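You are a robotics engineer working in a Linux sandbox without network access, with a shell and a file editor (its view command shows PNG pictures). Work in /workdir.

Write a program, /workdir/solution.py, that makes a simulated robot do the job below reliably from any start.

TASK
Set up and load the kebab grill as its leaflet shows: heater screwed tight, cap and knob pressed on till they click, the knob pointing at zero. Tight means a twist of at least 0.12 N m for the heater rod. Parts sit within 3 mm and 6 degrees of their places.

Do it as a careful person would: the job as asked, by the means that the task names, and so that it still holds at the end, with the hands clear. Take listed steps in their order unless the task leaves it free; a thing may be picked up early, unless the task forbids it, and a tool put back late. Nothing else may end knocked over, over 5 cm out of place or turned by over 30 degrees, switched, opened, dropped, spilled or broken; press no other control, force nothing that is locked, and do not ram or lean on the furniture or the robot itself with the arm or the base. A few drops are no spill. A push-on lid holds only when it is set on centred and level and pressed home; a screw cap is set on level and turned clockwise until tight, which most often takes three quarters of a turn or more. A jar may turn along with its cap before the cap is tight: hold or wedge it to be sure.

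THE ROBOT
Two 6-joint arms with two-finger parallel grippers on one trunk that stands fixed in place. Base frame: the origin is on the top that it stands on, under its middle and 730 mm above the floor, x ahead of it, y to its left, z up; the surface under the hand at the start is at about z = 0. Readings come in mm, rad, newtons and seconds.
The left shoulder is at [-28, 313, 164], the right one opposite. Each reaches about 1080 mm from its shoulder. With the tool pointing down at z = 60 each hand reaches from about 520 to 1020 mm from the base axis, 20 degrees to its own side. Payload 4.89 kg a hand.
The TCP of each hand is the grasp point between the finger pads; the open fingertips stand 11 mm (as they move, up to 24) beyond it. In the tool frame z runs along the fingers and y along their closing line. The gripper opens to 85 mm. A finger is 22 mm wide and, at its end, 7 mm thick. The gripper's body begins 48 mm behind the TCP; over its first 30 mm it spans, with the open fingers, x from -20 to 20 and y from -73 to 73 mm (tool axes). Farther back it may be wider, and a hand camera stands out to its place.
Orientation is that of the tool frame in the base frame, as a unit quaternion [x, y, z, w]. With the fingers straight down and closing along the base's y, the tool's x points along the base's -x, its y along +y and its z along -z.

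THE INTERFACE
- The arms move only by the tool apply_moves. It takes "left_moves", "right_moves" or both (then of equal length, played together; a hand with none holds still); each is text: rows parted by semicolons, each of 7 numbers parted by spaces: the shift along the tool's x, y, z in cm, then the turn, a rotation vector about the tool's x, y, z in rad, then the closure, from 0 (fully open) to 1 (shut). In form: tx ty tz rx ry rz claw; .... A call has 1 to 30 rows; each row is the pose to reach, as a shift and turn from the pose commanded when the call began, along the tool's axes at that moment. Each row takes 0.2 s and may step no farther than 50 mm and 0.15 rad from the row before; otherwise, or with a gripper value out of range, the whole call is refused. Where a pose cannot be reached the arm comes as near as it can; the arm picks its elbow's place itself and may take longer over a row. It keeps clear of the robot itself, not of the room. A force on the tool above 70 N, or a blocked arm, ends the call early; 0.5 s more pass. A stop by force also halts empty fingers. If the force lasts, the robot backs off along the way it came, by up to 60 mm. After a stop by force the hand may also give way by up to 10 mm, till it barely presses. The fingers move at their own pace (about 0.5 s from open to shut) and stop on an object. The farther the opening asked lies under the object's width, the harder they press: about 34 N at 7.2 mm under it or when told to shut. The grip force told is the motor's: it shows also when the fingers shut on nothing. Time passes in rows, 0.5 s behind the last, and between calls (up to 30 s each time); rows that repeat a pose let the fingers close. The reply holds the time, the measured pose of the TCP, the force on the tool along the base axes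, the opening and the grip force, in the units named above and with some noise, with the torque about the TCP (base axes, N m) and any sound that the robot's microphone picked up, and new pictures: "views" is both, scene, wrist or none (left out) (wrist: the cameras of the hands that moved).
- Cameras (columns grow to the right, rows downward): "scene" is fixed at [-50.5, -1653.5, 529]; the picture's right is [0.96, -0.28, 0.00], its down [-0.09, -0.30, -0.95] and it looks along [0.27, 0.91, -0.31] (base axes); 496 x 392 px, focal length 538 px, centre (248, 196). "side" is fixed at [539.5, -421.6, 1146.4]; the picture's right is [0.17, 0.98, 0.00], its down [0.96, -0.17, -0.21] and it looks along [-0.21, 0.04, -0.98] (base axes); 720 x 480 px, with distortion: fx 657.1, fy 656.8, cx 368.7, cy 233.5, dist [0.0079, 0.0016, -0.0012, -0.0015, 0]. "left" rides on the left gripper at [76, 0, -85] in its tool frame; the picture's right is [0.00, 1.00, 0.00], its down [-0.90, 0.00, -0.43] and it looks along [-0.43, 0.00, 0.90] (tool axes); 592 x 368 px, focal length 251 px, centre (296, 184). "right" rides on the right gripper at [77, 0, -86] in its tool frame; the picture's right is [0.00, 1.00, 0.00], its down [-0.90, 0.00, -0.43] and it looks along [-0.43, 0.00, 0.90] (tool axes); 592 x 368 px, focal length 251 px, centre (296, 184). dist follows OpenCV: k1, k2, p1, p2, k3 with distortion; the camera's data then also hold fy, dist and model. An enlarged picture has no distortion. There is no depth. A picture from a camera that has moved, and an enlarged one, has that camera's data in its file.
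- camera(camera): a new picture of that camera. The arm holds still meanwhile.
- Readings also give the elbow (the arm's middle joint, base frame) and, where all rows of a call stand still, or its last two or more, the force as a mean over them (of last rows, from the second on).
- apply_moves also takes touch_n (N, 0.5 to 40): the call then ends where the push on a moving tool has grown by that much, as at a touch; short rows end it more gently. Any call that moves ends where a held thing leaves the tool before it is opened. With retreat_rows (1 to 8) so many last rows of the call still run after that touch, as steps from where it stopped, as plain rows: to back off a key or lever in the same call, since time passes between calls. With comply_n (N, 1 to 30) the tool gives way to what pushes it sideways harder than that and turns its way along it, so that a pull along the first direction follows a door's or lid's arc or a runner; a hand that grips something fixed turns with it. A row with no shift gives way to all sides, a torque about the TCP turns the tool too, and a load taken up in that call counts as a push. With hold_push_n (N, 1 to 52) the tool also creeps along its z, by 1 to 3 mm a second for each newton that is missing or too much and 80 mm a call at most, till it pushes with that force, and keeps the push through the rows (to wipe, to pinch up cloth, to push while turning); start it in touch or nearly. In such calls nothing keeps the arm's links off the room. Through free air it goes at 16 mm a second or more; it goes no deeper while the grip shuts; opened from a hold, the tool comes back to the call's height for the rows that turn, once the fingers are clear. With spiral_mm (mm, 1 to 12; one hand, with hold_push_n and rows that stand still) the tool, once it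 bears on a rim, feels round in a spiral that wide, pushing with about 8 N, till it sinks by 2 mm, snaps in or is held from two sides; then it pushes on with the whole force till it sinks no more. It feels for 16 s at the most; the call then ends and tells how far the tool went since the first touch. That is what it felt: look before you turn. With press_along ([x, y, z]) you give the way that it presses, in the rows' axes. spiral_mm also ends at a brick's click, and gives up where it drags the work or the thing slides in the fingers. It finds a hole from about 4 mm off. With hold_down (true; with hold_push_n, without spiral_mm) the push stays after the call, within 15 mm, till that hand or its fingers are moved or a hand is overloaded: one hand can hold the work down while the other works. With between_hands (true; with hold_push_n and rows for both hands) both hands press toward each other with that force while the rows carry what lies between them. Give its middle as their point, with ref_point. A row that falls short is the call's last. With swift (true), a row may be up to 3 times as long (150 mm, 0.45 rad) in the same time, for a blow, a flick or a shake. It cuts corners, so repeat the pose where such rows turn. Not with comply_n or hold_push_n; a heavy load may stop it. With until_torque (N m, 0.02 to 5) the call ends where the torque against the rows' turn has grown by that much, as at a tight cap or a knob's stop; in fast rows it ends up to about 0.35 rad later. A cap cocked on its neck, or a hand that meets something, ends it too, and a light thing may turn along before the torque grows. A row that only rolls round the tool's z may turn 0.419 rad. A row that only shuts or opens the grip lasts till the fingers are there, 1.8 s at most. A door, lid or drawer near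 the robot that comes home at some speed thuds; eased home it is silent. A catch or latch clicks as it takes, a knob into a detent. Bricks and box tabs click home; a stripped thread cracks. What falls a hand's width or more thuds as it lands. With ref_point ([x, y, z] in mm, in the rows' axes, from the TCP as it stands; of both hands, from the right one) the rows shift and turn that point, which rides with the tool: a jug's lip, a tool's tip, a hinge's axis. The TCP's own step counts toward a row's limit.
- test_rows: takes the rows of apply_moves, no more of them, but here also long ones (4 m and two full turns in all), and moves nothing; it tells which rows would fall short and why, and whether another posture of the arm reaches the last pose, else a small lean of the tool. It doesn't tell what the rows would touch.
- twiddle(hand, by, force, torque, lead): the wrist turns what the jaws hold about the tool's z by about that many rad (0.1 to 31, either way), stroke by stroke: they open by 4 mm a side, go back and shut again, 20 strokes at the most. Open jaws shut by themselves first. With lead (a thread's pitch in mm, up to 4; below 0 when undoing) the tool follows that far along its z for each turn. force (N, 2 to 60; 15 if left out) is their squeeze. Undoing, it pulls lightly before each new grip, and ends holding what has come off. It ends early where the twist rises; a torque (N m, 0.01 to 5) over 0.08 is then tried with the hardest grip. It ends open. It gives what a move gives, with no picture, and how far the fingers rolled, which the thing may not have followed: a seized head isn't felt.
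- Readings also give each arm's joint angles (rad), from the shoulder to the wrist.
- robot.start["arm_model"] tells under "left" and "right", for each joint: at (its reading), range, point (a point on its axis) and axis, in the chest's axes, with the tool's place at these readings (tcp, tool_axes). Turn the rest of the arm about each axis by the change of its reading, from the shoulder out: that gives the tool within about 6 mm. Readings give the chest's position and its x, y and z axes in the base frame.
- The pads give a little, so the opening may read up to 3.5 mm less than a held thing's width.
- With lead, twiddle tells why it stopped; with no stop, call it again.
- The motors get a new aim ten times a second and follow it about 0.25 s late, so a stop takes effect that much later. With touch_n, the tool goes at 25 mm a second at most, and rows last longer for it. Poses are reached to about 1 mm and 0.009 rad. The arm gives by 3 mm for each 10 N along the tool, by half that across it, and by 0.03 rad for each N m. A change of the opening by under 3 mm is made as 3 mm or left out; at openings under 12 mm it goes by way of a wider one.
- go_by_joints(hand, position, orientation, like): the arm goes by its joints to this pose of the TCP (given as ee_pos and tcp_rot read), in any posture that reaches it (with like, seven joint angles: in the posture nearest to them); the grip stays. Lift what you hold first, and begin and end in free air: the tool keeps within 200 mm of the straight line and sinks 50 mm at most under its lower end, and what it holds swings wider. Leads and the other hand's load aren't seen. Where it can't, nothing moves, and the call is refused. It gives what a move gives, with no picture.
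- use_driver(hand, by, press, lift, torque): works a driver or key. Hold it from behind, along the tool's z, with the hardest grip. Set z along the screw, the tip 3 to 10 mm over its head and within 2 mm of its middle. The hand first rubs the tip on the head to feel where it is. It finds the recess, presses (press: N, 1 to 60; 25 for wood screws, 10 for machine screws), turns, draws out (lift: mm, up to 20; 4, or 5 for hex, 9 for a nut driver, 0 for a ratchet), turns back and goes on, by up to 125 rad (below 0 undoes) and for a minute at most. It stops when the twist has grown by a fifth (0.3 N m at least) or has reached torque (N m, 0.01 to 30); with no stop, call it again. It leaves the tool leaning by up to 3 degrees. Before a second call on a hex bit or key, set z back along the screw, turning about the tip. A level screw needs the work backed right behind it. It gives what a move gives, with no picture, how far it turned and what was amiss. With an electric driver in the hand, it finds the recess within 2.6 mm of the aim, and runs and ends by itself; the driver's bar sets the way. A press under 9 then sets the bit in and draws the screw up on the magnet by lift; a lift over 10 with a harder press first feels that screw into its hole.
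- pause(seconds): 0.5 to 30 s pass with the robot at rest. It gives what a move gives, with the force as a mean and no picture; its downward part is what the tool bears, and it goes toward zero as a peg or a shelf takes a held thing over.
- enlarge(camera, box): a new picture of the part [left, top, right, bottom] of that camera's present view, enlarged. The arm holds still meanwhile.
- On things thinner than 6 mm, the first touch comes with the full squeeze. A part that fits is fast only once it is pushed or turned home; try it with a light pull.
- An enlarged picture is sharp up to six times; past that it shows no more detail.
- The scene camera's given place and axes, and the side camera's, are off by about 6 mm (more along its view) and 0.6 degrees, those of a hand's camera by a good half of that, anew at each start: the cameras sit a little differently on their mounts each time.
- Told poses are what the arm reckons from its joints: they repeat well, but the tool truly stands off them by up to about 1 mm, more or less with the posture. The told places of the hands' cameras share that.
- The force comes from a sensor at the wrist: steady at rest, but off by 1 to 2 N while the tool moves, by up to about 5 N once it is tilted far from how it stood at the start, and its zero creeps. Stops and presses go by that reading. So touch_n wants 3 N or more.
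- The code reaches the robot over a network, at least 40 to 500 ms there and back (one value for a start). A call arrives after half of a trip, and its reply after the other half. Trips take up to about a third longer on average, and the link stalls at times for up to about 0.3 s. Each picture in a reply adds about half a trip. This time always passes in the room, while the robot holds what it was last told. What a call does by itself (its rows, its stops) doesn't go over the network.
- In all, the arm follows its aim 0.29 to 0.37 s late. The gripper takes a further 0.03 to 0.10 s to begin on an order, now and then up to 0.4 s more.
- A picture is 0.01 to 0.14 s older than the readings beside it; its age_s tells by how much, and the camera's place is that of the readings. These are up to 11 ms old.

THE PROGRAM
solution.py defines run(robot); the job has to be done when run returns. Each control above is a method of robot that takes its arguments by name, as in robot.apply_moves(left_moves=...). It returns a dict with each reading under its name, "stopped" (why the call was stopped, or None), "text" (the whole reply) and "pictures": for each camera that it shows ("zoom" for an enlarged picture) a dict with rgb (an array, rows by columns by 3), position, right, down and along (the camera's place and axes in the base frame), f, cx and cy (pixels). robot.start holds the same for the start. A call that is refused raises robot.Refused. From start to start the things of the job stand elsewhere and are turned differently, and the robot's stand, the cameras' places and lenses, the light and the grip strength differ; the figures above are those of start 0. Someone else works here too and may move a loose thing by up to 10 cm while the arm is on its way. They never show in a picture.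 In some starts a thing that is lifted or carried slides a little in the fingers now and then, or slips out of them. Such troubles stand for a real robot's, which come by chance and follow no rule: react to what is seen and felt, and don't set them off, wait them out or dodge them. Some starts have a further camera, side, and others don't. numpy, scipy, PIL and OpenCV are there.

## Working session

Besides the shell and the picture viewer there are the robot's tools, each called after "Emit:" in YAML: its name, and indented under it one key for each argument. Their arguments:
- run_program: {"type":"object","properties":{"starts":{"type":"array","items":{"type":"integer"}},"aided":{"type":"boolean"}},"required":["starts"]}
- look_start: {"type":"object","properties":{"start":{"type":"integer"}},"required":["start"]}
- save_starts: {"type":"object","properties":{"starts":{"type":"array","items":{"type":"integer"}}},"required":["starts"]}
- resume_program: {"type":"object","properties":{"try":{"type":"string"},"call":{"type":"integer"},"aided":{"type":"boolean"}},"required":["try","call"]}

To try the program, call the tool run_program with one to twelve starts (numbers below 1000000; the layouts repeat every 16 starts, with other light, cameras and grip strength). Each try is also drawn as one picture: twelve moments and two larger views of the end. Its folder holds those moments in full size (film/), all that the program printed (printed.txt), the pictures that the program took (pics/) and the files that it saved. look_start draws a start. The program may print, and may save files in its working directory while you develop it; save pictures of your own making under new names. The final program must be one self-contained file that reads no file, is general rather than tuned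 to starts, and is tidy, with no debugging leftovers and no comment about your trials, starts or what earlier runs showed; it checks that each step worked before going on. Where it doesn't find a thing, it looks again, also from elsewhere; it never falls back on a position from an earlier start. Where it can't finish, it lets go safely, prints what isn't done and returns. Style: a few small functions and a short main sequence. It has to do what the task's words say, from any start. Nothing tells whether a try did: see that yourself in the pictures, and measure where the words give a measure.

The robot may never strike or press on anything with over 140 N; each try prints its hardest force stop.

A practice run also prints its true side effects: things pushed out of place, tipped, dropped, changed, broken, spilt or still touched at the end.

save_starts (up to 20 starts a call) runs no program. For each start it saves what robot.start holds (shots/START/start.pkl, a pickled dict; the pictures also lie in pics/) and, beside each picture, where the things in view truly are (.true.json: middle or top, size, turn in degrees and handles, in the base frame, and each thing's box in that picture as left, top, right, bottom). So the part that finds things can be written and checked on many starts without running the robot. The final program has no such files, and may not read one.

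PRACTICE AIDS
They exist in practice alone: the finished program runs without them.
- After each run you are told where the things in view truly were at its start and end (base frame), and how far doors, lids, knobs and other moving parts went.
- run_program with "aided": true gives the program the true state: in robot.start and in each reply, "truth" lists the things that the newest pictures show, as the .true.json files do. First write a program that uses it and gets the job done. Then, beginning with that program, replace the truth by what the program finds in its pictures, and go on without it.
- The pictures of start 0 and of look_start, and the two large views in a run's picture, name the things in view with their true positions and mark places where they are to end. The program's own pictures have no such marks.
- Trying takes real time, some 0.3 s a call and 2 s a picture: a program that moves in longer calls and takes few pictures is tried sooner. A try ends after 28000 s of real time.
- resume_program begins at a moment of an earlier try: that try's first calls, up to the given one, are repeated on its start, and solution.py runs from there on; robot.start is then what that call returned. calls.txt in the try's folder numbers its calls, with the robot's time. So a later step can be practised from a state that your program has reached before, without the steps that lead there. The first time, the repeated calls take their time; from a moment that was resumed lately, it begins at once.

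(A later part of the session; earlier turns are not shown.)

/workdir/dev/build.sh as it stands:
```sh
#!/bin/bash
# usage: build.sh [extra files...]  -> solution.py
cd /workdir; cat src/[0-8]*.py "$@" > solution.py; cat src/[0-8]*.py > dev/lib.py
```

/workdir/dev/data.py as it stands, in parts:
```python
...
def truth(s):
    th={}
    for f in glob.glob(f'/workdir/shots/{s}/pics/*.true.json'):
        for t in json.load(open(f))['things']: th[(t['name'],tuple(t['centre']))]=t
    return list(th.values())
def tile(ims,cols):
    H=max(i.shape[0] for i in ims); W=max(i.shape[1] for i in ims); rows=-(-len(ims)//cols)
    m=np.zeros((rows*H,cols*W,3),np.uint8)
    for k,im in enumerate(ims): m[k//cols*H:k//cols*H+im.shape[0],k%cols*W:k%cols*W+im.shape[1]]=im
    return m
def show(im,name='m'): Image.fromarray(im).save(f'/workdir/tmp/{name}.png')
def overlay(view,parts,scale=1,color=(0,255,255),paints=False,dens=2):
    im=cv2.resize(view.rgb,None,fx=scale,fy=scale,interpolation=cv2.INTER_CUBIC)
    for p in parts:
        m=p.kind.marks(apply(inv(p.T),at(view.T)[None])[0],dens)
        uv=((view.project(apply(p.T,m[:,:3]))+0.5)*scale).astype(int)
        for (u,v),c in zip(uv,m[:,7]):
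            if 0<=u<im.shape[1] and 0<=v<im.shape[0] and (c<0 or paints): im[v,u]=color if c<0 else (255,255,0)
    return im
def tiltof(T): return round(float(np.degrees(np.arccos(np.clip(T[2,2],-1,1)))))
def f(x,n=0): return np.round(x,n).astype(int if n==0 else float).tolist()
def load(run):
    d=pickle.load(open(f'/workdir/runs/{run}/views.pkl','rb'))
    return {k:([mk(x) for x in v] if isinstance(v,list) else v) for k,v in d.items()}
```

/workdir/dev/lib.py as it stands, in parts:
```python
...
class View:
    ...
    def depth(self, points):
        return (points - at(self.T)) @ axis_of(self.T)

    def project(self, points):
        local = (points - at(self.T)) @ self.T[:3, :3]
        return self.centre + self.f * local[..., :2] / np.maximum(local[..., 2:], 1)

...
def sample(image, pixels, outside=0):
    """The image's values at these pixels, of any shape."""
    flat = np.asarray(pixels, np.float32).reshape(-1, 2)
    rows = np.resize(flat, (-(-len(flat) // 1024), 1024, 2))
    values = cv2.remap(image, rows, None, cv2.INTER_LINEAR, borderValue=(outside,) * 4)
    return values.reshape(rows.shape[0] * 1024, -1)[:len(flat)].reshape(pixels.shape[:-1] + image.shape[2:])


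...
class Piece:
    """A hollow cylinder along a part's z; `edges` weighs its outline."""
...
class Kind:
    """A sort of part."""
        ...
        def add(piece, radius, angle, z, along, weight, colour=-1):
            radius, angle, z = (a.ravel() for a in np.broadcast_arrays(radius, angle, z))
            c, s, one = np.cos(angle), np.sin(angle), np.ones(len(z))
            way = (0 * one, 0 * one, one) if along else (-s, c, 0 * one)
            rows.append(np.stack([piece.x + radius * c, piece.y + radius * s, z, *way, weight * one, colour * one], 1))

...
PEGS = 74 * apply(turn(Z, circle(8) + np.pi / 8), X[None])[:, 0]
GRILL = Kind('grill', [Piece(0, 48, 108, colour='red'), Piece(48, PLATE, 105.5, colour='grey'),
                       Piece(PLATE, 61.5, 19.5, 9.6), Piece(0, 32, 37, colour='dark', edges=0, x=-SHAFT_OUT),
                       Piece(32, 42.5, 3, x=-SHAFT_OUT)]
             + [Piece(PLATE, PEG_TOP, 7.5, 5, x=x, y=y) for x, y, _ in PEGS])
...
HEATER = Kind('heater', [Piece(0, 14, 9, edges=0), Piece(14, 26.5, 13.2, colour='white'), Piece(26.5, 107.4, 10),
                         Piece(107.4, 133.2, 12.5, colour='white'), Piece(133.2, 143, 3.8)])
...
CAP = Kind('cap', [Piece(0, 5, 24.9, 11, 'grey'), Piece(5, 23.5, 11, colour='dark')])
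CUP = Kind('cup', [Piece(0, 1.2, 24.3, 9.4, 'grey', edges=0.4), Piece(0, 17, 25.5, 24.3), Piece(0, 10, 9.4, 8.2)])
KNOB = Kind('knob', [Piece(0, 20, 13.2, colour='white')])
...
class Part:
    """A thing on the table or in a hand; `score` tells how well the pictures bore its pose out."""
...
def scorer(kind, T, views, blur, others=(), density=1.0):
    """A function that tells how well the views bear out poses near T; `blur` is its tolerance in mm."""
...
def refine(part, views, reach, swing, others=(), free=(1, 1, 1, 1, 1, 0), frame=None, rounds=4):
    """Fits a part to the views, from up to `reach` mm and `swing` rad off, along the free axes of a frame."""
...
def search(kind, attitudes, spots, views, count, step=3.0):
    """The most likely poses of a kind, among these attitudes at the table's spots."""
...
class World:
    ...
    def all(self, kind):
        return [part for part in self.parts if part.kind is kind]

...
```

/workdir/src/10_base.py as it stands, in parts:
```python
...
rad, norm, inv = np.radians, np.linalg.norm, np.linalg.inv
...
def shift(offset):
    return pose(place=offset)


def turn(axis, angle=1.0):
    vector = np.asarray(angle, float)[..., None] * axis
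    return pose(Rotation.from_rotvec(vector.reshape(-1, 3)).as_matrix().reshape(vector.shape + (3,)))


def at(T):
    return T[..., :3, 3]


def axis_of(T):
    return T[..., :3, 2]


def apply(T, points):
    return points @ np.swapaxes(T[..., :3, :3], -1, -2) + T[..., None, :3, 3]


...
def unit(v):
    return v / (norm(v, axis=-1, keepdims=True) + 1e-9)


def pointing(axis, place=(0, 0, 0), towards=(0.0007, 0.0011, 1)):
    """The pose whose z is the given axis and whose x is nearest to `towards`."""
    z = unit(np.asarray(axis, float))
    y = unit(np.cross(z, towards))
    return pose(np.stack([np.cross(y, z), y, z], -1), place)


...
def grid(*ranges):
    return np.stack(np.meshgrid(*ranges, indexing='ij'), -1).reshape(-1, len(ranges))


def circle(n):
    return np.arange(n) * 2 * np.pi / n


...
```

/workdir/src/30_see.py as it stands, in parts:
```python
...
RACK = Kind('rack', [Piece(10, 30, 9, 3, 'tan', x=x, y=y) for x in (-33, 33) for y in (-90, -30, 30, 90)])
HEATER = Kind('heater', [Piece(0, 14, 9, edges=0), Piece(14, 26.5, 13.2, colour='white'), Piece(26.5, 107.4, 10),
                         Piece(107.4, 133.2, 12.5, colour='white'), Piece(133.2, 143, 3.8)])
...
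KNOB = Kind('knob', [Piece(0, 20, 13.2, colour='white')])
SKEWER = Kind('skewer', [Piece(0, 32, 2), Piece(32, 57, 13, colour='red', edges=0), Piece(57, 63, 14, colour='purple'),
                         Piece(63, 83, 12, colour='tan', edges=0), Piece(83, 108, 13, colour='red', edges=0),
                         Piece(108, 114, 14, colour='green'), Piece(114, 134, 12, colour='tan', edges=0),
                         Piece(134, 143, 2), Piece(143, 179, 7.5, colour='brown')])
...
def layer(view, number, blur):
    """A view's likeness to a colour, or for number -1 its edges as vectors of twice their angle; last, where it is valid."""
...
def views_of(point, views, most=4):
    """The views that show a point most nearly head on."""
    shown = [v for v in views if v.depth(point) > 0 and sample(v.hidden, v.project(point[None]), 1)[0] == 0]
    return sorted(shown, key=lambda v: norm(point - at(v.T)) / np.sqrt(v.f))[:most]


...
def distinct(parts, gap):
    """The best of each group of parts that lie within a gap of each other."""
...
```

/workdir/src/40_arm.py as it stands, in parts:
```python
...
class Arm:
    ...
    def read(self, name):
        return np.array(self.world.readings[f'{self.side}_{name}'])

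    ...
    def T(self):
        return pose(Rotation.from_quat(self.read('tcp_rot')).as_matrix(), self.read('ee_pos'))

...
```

```bash
cd /workdir && cat > tmp/t.py <<'EOF'
import sys; sys.path.insert(0,'/workdir/dev')
from data import *
runs={0:'014_start0',5:'013_start5',7:'014_start7',12:'014_start12'}
for s,r in runs.items():
    d=load(r); t=[t for t in truth(s) if t['name']=='grill base'][0]; a=rad(t['yaw']+90)
    g=Part(GRILL,shift(np.array(t['centre'])*(1,1,0)+32.5*np.array([np.cos(a),np.sin(a),0]))@turn(Z,a))
    for side in('right','left'):
        views=d['cal'+side]; marks=PEGS+76*Z
        fits=[refine(g,[v],5,0.03,free=np.ones(6),rounds=7) for v in views]
        seen=[(v,apply(inv(v.T)@p.T,marks)) for v,p in zip(views,fits)]
        def misses(p,free):
            pegs=apply(g.T@shift(p[6:8]@[X,Y])@turn(Z,p[8]/100),marks*(1+free*p[9]/74,1+free*p[9]/74,1))
            cams=[v.told@shift(p[:3])@turn(p[3:6]/600) for v,_ in seen]
            return np.r_[300*np.ravel([unit(apply(inv(c),pegs))-unit(l) for c,(_,l) in zip(cams,seen)]),p[:6]/8,p[9]/100]
        for free in (0,1):
            o=least_squares(misses,np.zeros(10),args=(free,),loss='soft_l1',f_scale=0.5)
            print(s,side,f(o.x,1),f(o.fun.std(),2),end=' | ')
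        print()
EOF
python3 tmp/t.py
```

```text
0 right [0.8, -2.4, 3.2, 2.1, -0.9, 2.0, -0.9, 0.1, -0.3, 0.0] 0.2 | 0 right [0.8, -2.5, 3.9, 2.1, -0.9, 2.0, -0.9, 0.1, -0.3, -0.2] 0.2 | 
0 left [2.6, -3.6, -10.1, 1.4, 2.0, -0.3, -0.7, 0.3, -0.4, 0.0] 0.17 | 0 left [2.6, -3.8, -7.7, 1.7, 1.8, -0.3, -0.7, 0.4, -0.4, -0.8] 0.13 | 
5 right [0.6, 0.2, -4.4, 1.7, -3.0, -5.4, -0.4, 1.1, -0.1, 0.0] 0.19 | 5 right [0.6, -0.1, -3.3, 1.6, -3.0, -5.4, -0.4, 1.1, -0.1, -0.4] 0.18 | 
5 left [5.0, 4.4, -7.4, 7.1, -4.0, -1.3, 0.8, 0.5, -1.2, 0.0] 0.21 | 5 left [5.0, 4.1, -6.3, 7.1, -4.2, -1.3, 0.8, 0.5, -1.2, -0.4] 0.2 | 
7 right [-3.3, 1.3, 1.9, -1.2, 1.4, 6.5, 0.4, 0.4, -1.0, 0.0] 0.42 | 7 right [-3.3, 1.6, 0.9, -1.1, 1.4, 6.5, 0.4, 0.4, -1.0, 0.4] 0.41 | 
7 left [-1.8, 1.2, 2.4, 0.2, 0.2, -7.4, 0.4, -0.0, 0.3, 0.0] 0.25 | 7 left [-1.7, 0.9, 4.4, 0.4, -0.1, -7.4, 0.4, 0.0, 0.3, -0.7] 0.24 | 
12 right [5.9, 0.9, -0.5, 0.5, -1.2, 4.6, 0.0, -0.7, -0.3, 0.0] 0.19 | 12 right [5.9, 1.1, -1.2, 0.4, -1.2, 4.6, 0.0, -0.7, -0.3, 0.3] 0.18 | 
12 left [-0.6, -0.6, 1.5, 0.4, -2.3, 4.7, 0.2, -0.6, -0.8, 0.0] 0.15 | 12 left [-0.6, -0.7, 1.9, 0.4, -2.3, 4.7, 0.2, -0.6, -0.8, -0.1] 0.15 | 
```

```bash
cd /workdir && cat > dev/fits.py <<'EOF'
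from data import *
RUNS={0:'014_start0',5:'013_start5',7:'014_start7',12:'014_start12'}
HAND={0:dict(heater=(406,396,80),cap=(411,260,15),knob=(474,221,10),tube=(543,288,65)),
      5:dict(heater=(414,366,80),cap=(341,295,20),knob=(399,159,20),tube=(186,510,23)),
      7:dict(heater=(417,351,80),cap=(419,216,20),knob=(450,145,20),tube=(206,222,30)),
      12:dict(heater=(409,358,80),cap=(587,224,15),knob=(356,227,13),tube=(385,308,75))}
GY={0:-430,5:-399,7:-499,12:5}
def lying(kind,n): return shift(kind.radius*Z)@turn(Z,circle(n))@turn(Y,np.pi/2)@inv(kind.middle)
def cases(name,kind):
    out=[]
    for s,r in RUNS.items():
        d=load(r)
        if name=='cup':
            todo=[(k,np.array(truth_order(s,k))) for k in d if str(k).startswith('cup')]
        else: todo=[(name,np.add(HAND[s][name],GY[s]*Y))]
        for k,c in todo:
            if k not in d: continue
            lie=(name,s) in(('tube',5),('tube',7),('knob',12))
            sp=c*(1,1,0)+grid(np.arange(-15,16,3.),np.arange(-15,16,3.),[0,10])
            p=search(kind,lying(kind,48) if lie else [np.eye(4)],sp,d[k],1)[0]
            out.append((s,k,refine(p,d[k],6,0.12,rounds=6),d[k]))
    return out
def truth_order(s,k):
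    return pickle.load(open('/workdir/tmp/tr.pkl','rb'))[s][k]
def crop(v,parts,size=440,w=None,**k):
    p=parts[0]; c=v.project(p.middle); w=w or max(p.kind.length*.55,p.kind.radius*1.5); sc=size/(2*w*v.f/v.depth(p.middle))
    im=np.pad(overlay(v,parts,sc,**k),((size,size),(size,size),(0,0))); c=(c*sc).astype(int)+size
    return im[c[1]-size//2:c[1]+size//2,c[0]-size//2:c[0]+size//2]
def tune(name,make,p0,steps,cs,free=(1,1,1,1,1,0),iters=3):
    p=dict(p0)
    def total(p):
        k=make(**p); return np.mean([scorer(k,c[2].T,c[3],0.25,density=2)(c[2].T[None])[0] for c in cs])
    for it in range(iters):
        for key,st in steps.items():
            vals=p[key]+st*np.arange(-4,5)
            sc=[total({**p,key:v}) for v in vals]; p[key]=round(float(vals[np.argmax(sc)]),2)
        cs=[(s,k,refine(Part(make(**p),q.T),vs,2,0.04,free=free),vs) for s,k,q,vs in cs]
        print(name,p,f(total(p),3))
    for s,k,q,vs in cs: print('  ',s,k,f(at(q.T),1),f(axis_of(q.T),3),f(q.score,2))
    return cs
EOF
python3 - <<'EOF'
import pickle
tr={0:{'cup1':(240,-243,19),'cup3':(481,47,9),'cup5':(41,-205,9)},5:{'cup1':(237,-225,19),'cup3':(528,-88,9),'cup5':(237,-154,19)},
7:{'cup1':(237,-325,19),'cup4':(333,-22,9),'cup6':(317,-198,19),'cup3':(332,-340,19),'cup5':(333,-22,9)},12:{'cup1':(268,370,19),'cup3':(313,175,19),'cup5':(237,246,19)}}
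pickle.dump(tr,open('/workdir/tmp/tr.pkl','wb'))
EOF
cat > tmp/t.py <<'EOF'
import sys; sys.path.insert(0,'/workdir/dev')
from fits import *
cs=cases('cup',CUP)
for i,(s,k,q,vs) in enumerate(cs):
    c=np.array(truth_order(s,k),float); cs[i]=(s,k,refine(Part(CUP,shift(np.r_[at(q.T)[:2],c[2]-9+0.0])),vs,2,0,free=(1,1,0,0,0,0)),vs)
mk_=lambda h,R,w,fl,ch,cr,cw:Kind('cup',[Piece(0,fl,R-w,cr,'grey',edges=0),Piece(fl,h,R,R-w),Piece(fl,ch,cr,cr-cw)])
cs=tune('cup',mk_,dict(h=17,R=25.5,w=1.2,fl=1.2,ch=11,cr=9.4,cw=1.2),dict(h=.4,R=.15,w=.1,fl=.5,ch=.5,cr=.1,cw=.1),cs,free=(1,1,0,0,0,0))
cs=[(s,k,refine(q,vs,5,0.2,rounds=5),vs) for s,k,q,vs in cs]
for s,k,q,vs in cs: print('  ',s,k,f(at(q.T)-truth_order(s,k)+9*Z,1),f(axis_of(q.T),3),f(q.score,2))
EOF
python3 tmp/t.py
```

```text
cup {'h': 18.6, 'R': 25.8, 'w': 1.2, 'fl': 0.7, 'ch': 11.5, 'cr': 9.3, 'cw': 0.8} 0.669
cup {'h': 18.2, 'R': 25.95, 'w': 1.3, 'fl': 0.7, 'ch': 11.5, 'cr': 9.0, 'cw': 0.5} 0.692
cup {'h': 17.8, 'R': 26.1, 'w': 1.3, 'fl': 0.7, 'ch': 12.0, 'cr': 8.7, 'cw': 0.5} 0.708
   0 cup1 [239.4, -242.4, 10.0] [0.0, 0.0, 1.0] 0.79
   0 cup3 [480.6, 47.9, 0.0] [0.0, 0.0, 1.0] 0.81
   0 cup5 [39.3, -204.7, 0.0] [0.0, 0.0, 1.0] 0.77
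   5 cup1 [236.2, -223.8, 10.0] [0.0, 0.0, 1.0] 0.8
   5 cup3 [527.8, -86.9, 0.0] [0.0, 0.0, 1.0] 0.84
   5 cup5 [236.1, -152.6, 10.0] [0.0, 0.0, 1.0] 0.77
   7 cup1 [238.1, -324.4, 10.0] [0.0, 0.0, 1.0] 0.8
   7 cup4 [333.9, -21.5, 0.0] [0.0, 0.0, 1.0] 0.78
   7 cup6 [318.0, -197.4, 10.0] [0.0, 0.0, 1.0] 0.73
   12 cup1 [267.9, 369.6, 10.0] [0.0, 0.0, 1.0] 0.8
   12 cup3 [313.0, 174.8, 10.0] [0.0, 0.0, 1.0] 0.73
   12 cup5 [237.1, 246.5, 10.0] [0.0, 0.0, 1.0] 0.71
   0 cup1 [-0.7, -0.2, -0.1] [0.006, 0.057, 0.998] 0.8
   0 cup3 [-0.0, 0.6, 0.2] [-0.032, 0.018, 0.999] 0.81
   0 cup5 [-1.7, 0.1, -0.3] [0.005, 0.016, 1.0] 0.77
   5 cup1 [-1.4, 0.6, 1.2] [0.054, 0.044, 0.998] 0.83
   5 cup3 [-0.4, 0.7, -0.7] [0.017, 0.014, 1.0] 0.85
   5 cup5 [-1.3, 1.1, 0.4] [0.032, 0.031, 0.999] 0.78
   7 cup1 [0.8, 0.1, 0.1] [0.031, 0.038, 0.999] 0.82
   7 cup4 [1.0, 0.3, 0.0] [-0.008, 0.018, 1.0] 0.78
   7 cup6 [0.6, 0.2, -0.6] [0.031, 0.019, 0.999] 0.74
   12 cup1 [-0.5, -0.5, -0.3] [0.041, 0.005, 0.999] 0.8
   12 cup3 [-0.0, -0.2, 0.3] [0.0, 0.001, 1.0] 0.73
   12 cup5 [-0.4, 0.2, -0.0] [0.037, 0.015, 0.999] 0.72
```

```bash
cd /workdir && cat > tmp/t.py <<'EOF'
import sys; sys.path.insert(0,'/workdir/dev')
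from fits import *
ims=[]
def upright(cs,kind,zs):
    return [(s,k,refine(Part(kind,shift(np.r_[at(q.T)[:2],zs[s]])),vs,2,0,free=(1,1,0,0,0,0)),vs) for s,k,q,vs in cs if s in zs]
cs=upright(cases('cap',CAP),CAP,{0:10,5:10,7:10,12:0})
cs=tune('cap',lambda lo,d,R,h,r:Kind('cap',[Piece(lo,d,R,r,'grey'),Piece(d,h,r,colour='dark')]),dict(lo=2,d=5,R=24.9,h=23.5,r=11),dict(lo=.5,d=.5,R=.15,h=.5,r=.15),cs,free=(1,1,0,0,0,0))
ims+=[crop(c[3][-1],[c[2]],300) for c in cs]
al=cases('knob',KNOB)
cs=upright(al,KNOB,{0:0,5:10,7:10})
cs=tune('knob',lambda h,R:Kind('knob',[Piece(0,h,R,colour='white')]),dict(h=20,R=13.2),dict(R=.15,h=.5),cs,free=(1,1,0,0,0,0))
ims+=[crop(v,[al[-1][2]],300) for v in al[-1][3]]; print(at(al[-1][2].T),axis_of(al[-1][2].T),al[-1][2].score)
cs=upright(cases('heater',HEATER),HEATER,{0:12,5:12,7:12,12:12})
cs=tune('heater',lambda a,b,c,d,e,r1,r2,r3,r4:Kind('h',[Piece(a,b,r1,colour='white'),Piece(b,c,r2),Piece(c,d,r3,colour='white'),Piece(d,e,r4)]),dict(a=14,b=26.5,c=107.4,d=133.2,e=143,r1=13.2,r2=10,r3=12.5,r4=3.8),dict(a=.6,b=.6,c=.6,d=.5,e=.5,r1=.2,r2=.2,r3=.15,r4=.15),cs,free=(1,1,0,1,1,0))
ims+=[crop(c[3][-1],[c[2]],300) for c in cs]
cs=cases('tube',Kind('t',[Piece(0,136,22.9,20.5)],clear=True))
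cs=tune('tube',lambda h,R,r:Kind('t',[Piece(0,h,R,r)],clear=True),dict(h=136,R=22.9,r=20.5),dict(h=1,R=.2,r=.2),cs)
ims+=[crop(v,[c[2]],300) for c in cs for v in c[3][1:]]
show(tile(ims,6))
EOF
python3 tmp/t.py
```

```text
cap {'lo': 2.0, 'd': 6.5, 'R': 25.5, 'h': 23.0, 'r': 11.15} 0.653
cap {'lo': 4.0, 'd': 6.0, 'R': 25.65, 'h': 23.0, 'r': 11.15} 0.702
cap {'lo': 5.0, 'd': 6.0, 'R': 25.8, 'h': 23.0, 'r': 11.15} 0.714
   0 cap [407.9, -174.5, 10.0] [0.0, 0.0, 1.0] 0.8
   5 cap [340.5, -108.8, 10.0] [0.0, 0.0, 1.0] 0.53
   7 cap [420.9, -279.8, 10.0] [0.0, 0.0, 1.0] 0.73
   12 cap [594.3, 226.8, 0.0] [0.0, 0.0, 1.0] 0.87
knob {'h': 19.0, 'R': 12.9} 0.407
knob {'h': 18.5, 'R': 12.9} 0.409
knob {'h': 18.5, 'R': 13.05} 0.409
   0 knob [471.2, -212.4, 0.0] [0.0, 0.0, 1.0] 0.5
   5 knob [395.5, -243.7, 10.0] [0.0, 0.0, 1.0] 0.52
   7 knob [449.9, -347.8, 10.0] [0.0, 0.0, 1.0] 0.44
[372.2  231.32  14.56] [-1.   -0.05 -0.04] 0.37644392926566095
heater {'a': 16.4, 'b': 25.3, 'c': 109.2, 'd': 133.2, 'e': 144.0, 'r1': 13.6, 'r2': 10.2, 'r3': 12.8, 'r4': 3.95} 0.474
heater {'a': 18.8, 'b': 25.3, 'c': 111.0, 'd': 133.2, 'e': 144.0, 'r1': 13.6, 'r2': 10.2, 'r3': 12.8, 'r4': 3.95} 0.485
heater {'a': 20.6, 'b': 25.3, 'c': 112.2, 'd': 133.2, 'e': 144.0, 'r1': 13.8, 'r2': 10.2, 'r3': 12.8, 'r4': 3.95} 0.495
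   0 heater [403.9, -39.9, 12.0] [0.001, 0.002, 1.0] 0.51
   5 heater [415.9, -35.5, 12.0] [-0.001, -0.002, 1.0] 0.61
   7 heater [420.8, -145.4, 12.0] [0.0, -0.001, 1.0] 0.58
   12 heater [415.5, 362.5, 12.0] [-0.004, 0.003, 1.0] 0.53
tube {'h': 136.0, 'R': 23.1, 'r': 20.7} 0.377
tube {'h': 136.0, 'R': 23.3, 'r': 20.9} 0.385
tube {'h': 136.0, 'R': 23.5, 'r': 20.9} 0.385
   0 tube [543.7, -147.2, -0.7] [-0.009, 0.008, 1.0] 0.41
   5 tube [210.1, 41.6, 23.0] [-0.344, 0.939, 0.005] 0.41
   7 tube [286.7, -272.0, 32.9] [-1.0, -0.004, -0.002] 0.31
   12 tube [391.5, 313.3, 9.3] [0.003, -0.0, 1.0] 0.41
```

View /workdir/tmp/m.png

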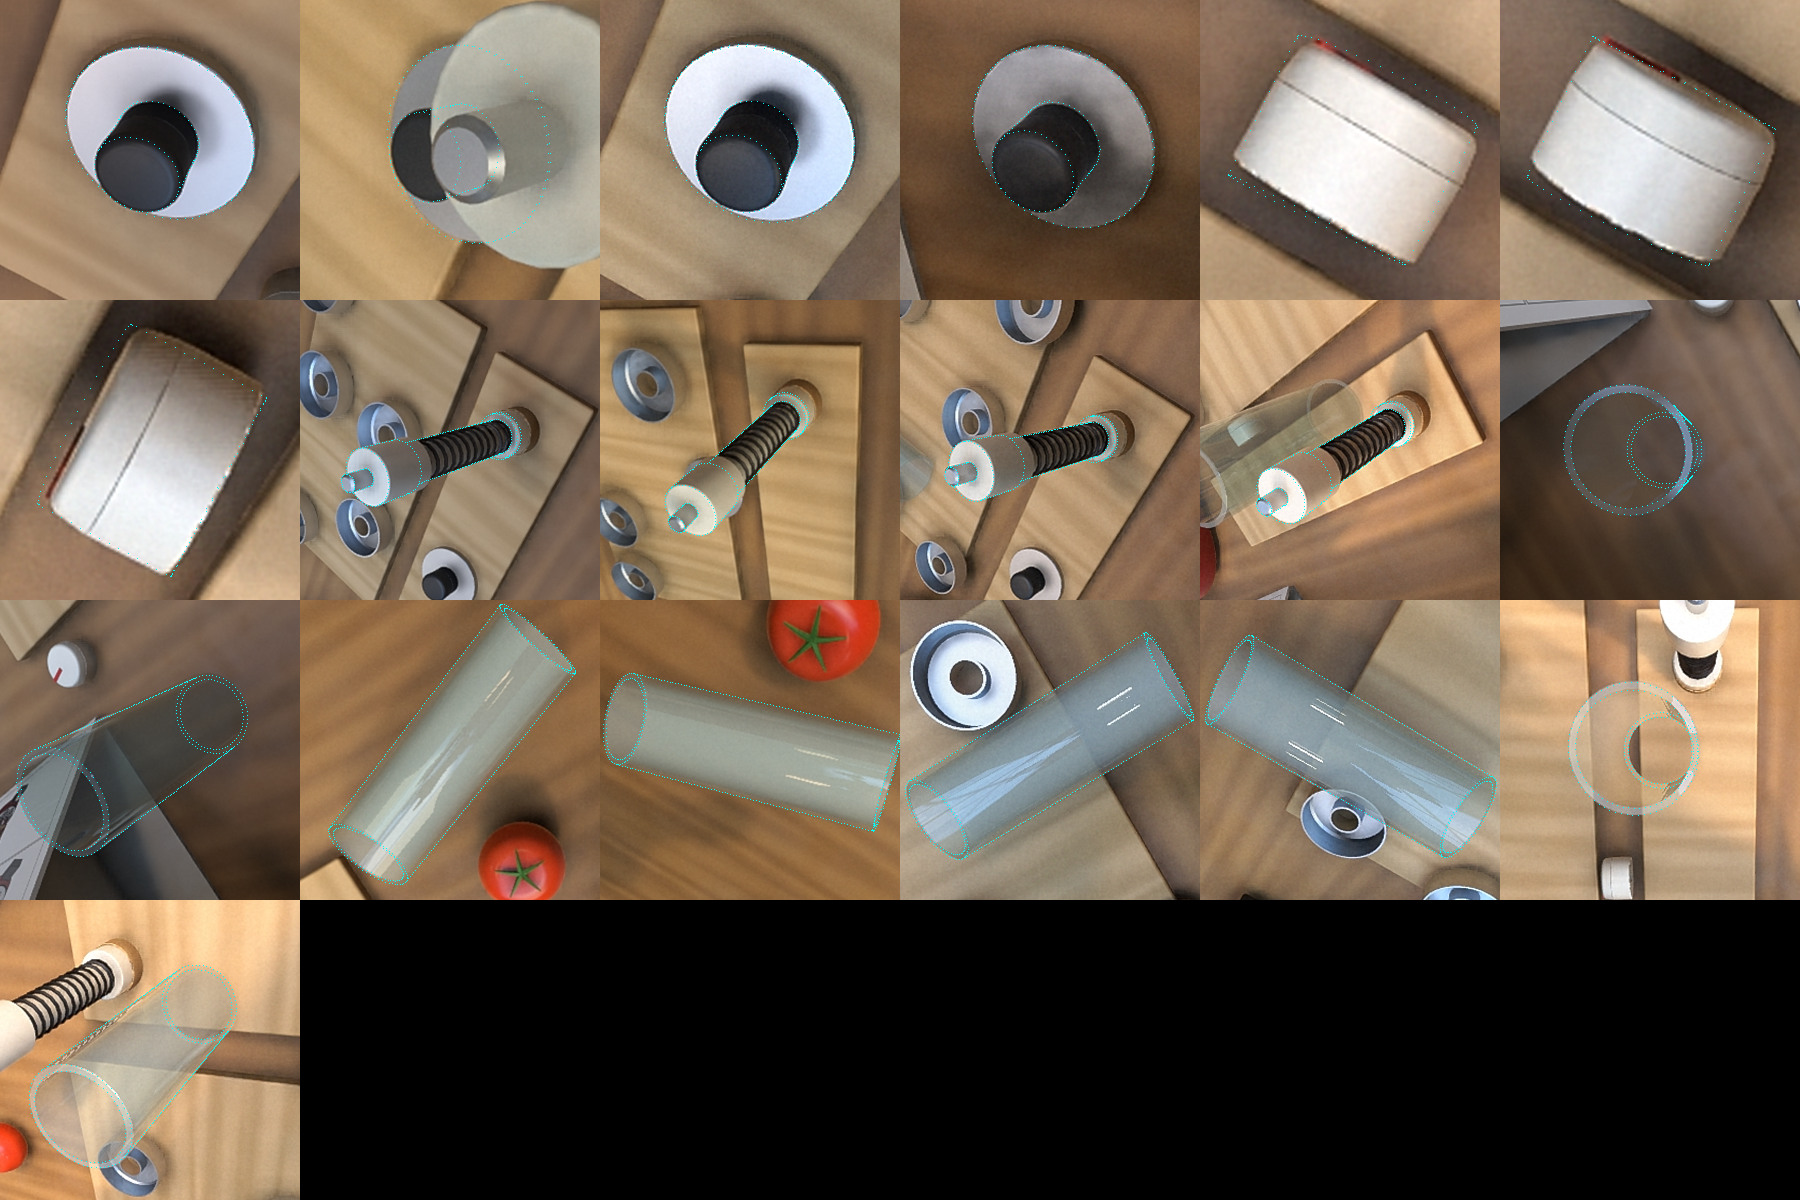

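```bash
cd /workdir && python3 - <<'EOF'
s=open('src/30_see.py').read()
a=s.index("HEATER = Kind("); b=s.index("SKEWER = Kind(")
s=s[:a]+'''HEATER = Kind('heater', [Piece(0, 14, 9, edges=0), Piece(14, 25.3, 13.6, colour='white'), Piece(25.3, 110, 10.2),
                         Piece(110, 133.2, 12.8, colour='white'), Piece(133.2, 144, 3.9)])
TUBE = Kind('tube', [Piece(0, 136, 23.2, 20.8)], clear=True)
CAP = Kind('cap', [Piece(0, 4.5, 20, edges=0), Piece(4.5, 6, 25.7, 11.1, 'grey'), Piece(6, 23, 11.1, colour='dark')])
CUP = Kind('cup', [Piece(0, 1, 26, 9.3, 'grey', edges=0), Piece(1, 17.5, 26, 24.7), Piece(1, 12, 9.3, 8.2)])
KNOB = Kind('knob', [Piece(0, 18.2, 13, colour='white')])
'''+s[b:]
open('src/30_see.py','w').write(s)
EOF
dev/build.sh; cat >> dev/fits.py <<'EOF'
def calibrated(s):
    d=load(RUNS[s]); M={k:inv(d['cal'+k][0].told)@d['cal'+k][0].T for k in('left','right')}
    vs=[v for k in range(4) for v in d[k][1::2]]
    for v in vs: v.T=v.told@M[v.side]
    return d,vs
EOF
cat > tmp/t.py <<'EOF'
import sys; sys.path.insert(0,'/workdir/dev')
from fits import *
ims=[]; res={}
for s in RUNS:
    d,views=calibrated(s); gy=GY[s]; t=time.time()
    spots=grid(np.arange(0,620,4.),gy+np.arange(-620,200,4.),[15,35,55])
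    green=np.zeros(len(spots))
    for v in views: green=np.maximum(green,sample(layer(v,0,1.0),v.project(spots))[:,0])
    spots=spots[green>0.35]
    att=np.concatenate([turn(Z,circle(24))@turn(Y,np.pi/2-p)@shift(-111*Z) for p in (0,0.3)])
    c=search(SKEWER,att,spots,views,24,6); t1=time.time()
    r=distinct([refine(p,views_of(p.middle,views),8,0.25,frame=p.T@shift(111*Z)) for p in c],18)
    tr=np.array([t['centre'] for t in truth(s) if t['name']=='lamb skewer'])
    print(s,len(spots),f(t1-t,1),f(time.time()-t1,1))
    for p in r[:11]:
        e=p.middle-tr; print('  ',f(p.middle),tiltof(p.T),f(p.score,2),f(e[np.argmin(norm(e,axis=1))],1))
    res[s]=[p.T for p in r[:8]]
    for k in [k for k in d if str(k).startswith('skewer')][:3]:
        v=d[k][0]; p=min(r[:8],key=lambda p:norm(v.project(p.middle)-(296,184))); p=refine(p,d[k],4,0.08)
        ims.append(overlay(v,[p],paints=True))
pickle.dump(res,open('tmp/sk.pkl','wb'))
show(tile(ims[:9],3))
EOF
python3 tmp/t.py
```

```text
0 363 4.2 3.7
   [145, -569, 20] 77 0.34 [2.5, -4.6, 4.8]
   [167, -673, 19] 78 0.33 [-0.9, 0.6, -2.8]
   [224, -494, 33] 63 0.32 [-1.0, 0.3, -2.1]
   [144, -753, 13] 83 0.32 [-1.3, -0.2, -4.1]
   [255, -532, 32] 67 0.31 [0.7, -0.6, -8.2]
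   [356, -693, 14] 86 0.26 [-1.3, -0.9, -2.2]
   [473, -597, 13] 96 0.26 [0.1, -0.6, -1.6]
   [338, -603, 23] 104 0.24 [-19.0, 88.7, 7.4]
   [471, -591, 38] 64 0.21 [-2.3, 4.8, 22.6]
   [337, -600, 48] 91 0.14 [-19.6, 92.0, 32.1]
   [244, -501, 12] 70 0.1 [19.2, -6.7, -22.9]
5 413 4.3 4.1
   [165, -540, 17] 95 0.27 [0.4, 2.5, 2.5]
   [205, -714, 19] 85 0.25 [-1.9, 3.1, -6.0]
   [222, -525, 15] 102 0.25 [-1.3, 3.8, -7.9]
   [277, -718, 51] 83 0.25 [1.1, 5.7, -0.3]
   [402, -575, 17] 96 0.25 [1.0, 4.3, 1.6]
   [390, -645, 20] 90 0.24 [0.5, 5.2, 3.9]
   [231, -523, 39] 72 0.24 [7.6, 5.6, 16.5]
   [163, -757, 23] 96 0.24 [-44.2, -40.4, -2.4]
   [169, -752, 42] 61 0.23 [-38.0, -34.5, 17.1]
   [309, -601, 45] 83 0.22 [1.0, 4.2, 14.2]
   [309, -601, 25] 91 0.2 [0.9, 3.5, -5.7]
7 447 4.2 4.4
   [164, -905, 20] 95 0.31 [1.9, 3.3, 5.3]
   [171, -904, 42] 97 0.28 [9.5, 3.8, 26.8]
   [213, -607, 23] 77 0.28 [6.3, 4.1, 7.6]
   [226, -778, 29] 79 0.28 [1.5, 2.6, 0.3]
   [432, -727, 12] 84 0.26 [2.4, -1.4, -2.7]
   [178, -749, 34] 92 0.25 [1.9, 4.9, 1.8]
   [366, -827, 16] 81 0.25 [0.9, 2.9, 1.0]
   [362, -725, 17] 100 0.23 [1.5, 1.0, -4.1]
   [120, -707, 14] 81 0.18 [2.2, 0.1, -1.0]
   [363, -832, 44] 86 0.11 [-1.9, -2.5, 28.9]
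   [422, -720, 50] 83 0.08 [-7.6, 6.3, 34.9]
12 448 4.2 4.4
   [170, -181, 21] 99 0.3 [-1.1, 0.3, 0.9]
   [101, -240, 15] 86 0.3 [1.1, 0.5, 0.3]
   [382, -274, 26] 77 0.28 [-0.3, -5.4, 11.2]
   [347, -435, 20] 74 0.27 [-4.6, -0.5, 4.7]
   [161, -260, 14] 93 0.27 [-1.1, -0.1, -0.6]
   [351, -431, 41] 79 0.21 [-1.2, 2.7, 25.9]
   [355, -161, 23] 87 0.2 [-37.3, 43.5, 7.9]
   [466, -83, 23] 97 0.2 [-1.3, -0.4, 8.2]
   [391, -206, 20] 94 0.18 [-1.0, -1.2, 5.3]
   [172, -192, 44] 75 0.12 [0.9, -10.8, 24.4]
   [144, -207, 28] 73 0.1 [-26.8, -26.4, 8.0]
```

View /workdir/tmp/m.png

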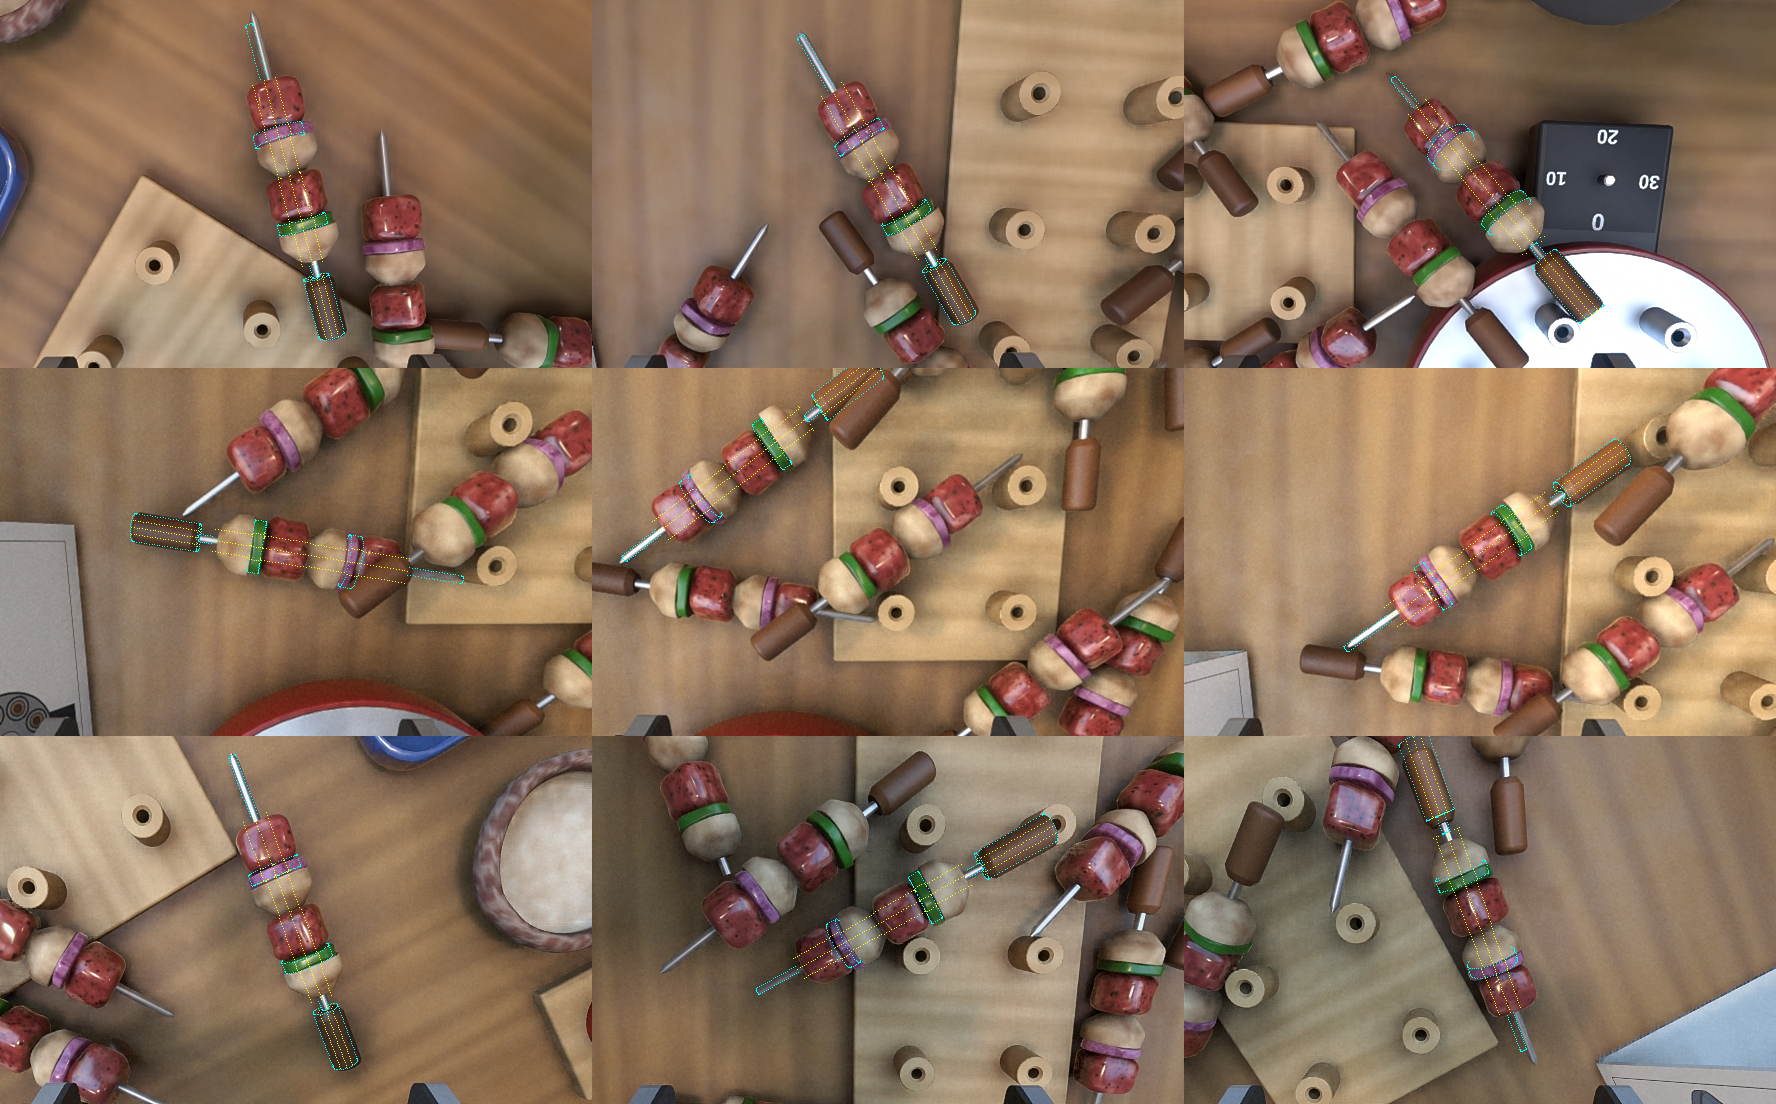

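```bash
cd /workdir && cat > tmp/t.py <<'EOF'
import sys; sys.path.insert(0,'/workdir/dev')
from fits import *
res=pickle.load(open('tmp/sk.pkl','rb'))
ROD=Kind('rod',[Piece(4,32,2),Piece(32,134,12,edges=0),Piece(134,143,2),Piece(143,179,7.5)])
ims=[]; keep=[]
for s in RUNS:
    d=load(RUNS[s]); vs=[v for k in d if str(k).startswith('skewer') for v in d[k]]
    for t in truth(s):
        if t['name']!='lamb skewer' or t['tilt']!=90: continue
        c=np.array(t['centre'],float); T=min(res[s],key=lambda T:norm(at(T@SKEWER.middle)-c))
        if norm(at(T@SKEWER.middle)-c)>14: continue
        T=pointing(axis_of(T)*(1,1,0),c)@inv(SKEWER.middle)
        ok=[v for v in vs if (sample(v.hidden,v.project(apply(T,np.array([[0,0,-3],[0,0,182.]]))),1)==0).all()]
        if len(ok)<1: continue
        ok=sorted(ok,key=lambda v:norm(at(v.T)-c))[:3]
        p=refine(Part(ROD,T),ok,4,0.06,free=(0,1,1,1,0,0),rounds=5); keep.append((s,'s',Part(SKEWER,p.T),ok))
        P=apply(p.T,grid([0],np.arange(-20,20,.2),np.arange(-5,185,.2))).reshape(200,950,3)
        im=sample(ok[0].rgb,ok[0].project(P)); im[:8,25::50]=255; ims.append(im); print(s,f(p.middle-c,1),f(p.score,2),f(apply(inv(p.T),at(ok[0].T)[None])[0]))
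show(tile(ims[:12],2)); pickle.dump([(s,k,p.T,[{**v.__dict__,'cache':{}} for v in vs]) for s,k,p,vs in keep],open('tmp/flat.pkl','wb'))
EOF
python3 tmp/t.py
```

```text
5 [-1.8, 2.5, -0.0] 0.35 [254, 7, 61]
5 [-0.4, 1.7, 0.0] 0.34 [255, 25, 72]
7 [2.3, 1.3, -0.0] 0.35 [249, -26, 102]
7 [1.5, -0.3, -0.0] 0.4 [249, 22, 78]
12 [-1.5, -1.3, 0.0] 0.37 [250, 7, 111]
12 [-0.6, 0.1, 0.0] 0.39 [251, -17, 76]
12 [0.3, 0.2, -0.0] 0.36 [251, 8, 67]
12 [0.7, -0.2, 0.0] 0.35 [251, -16, 109]
```

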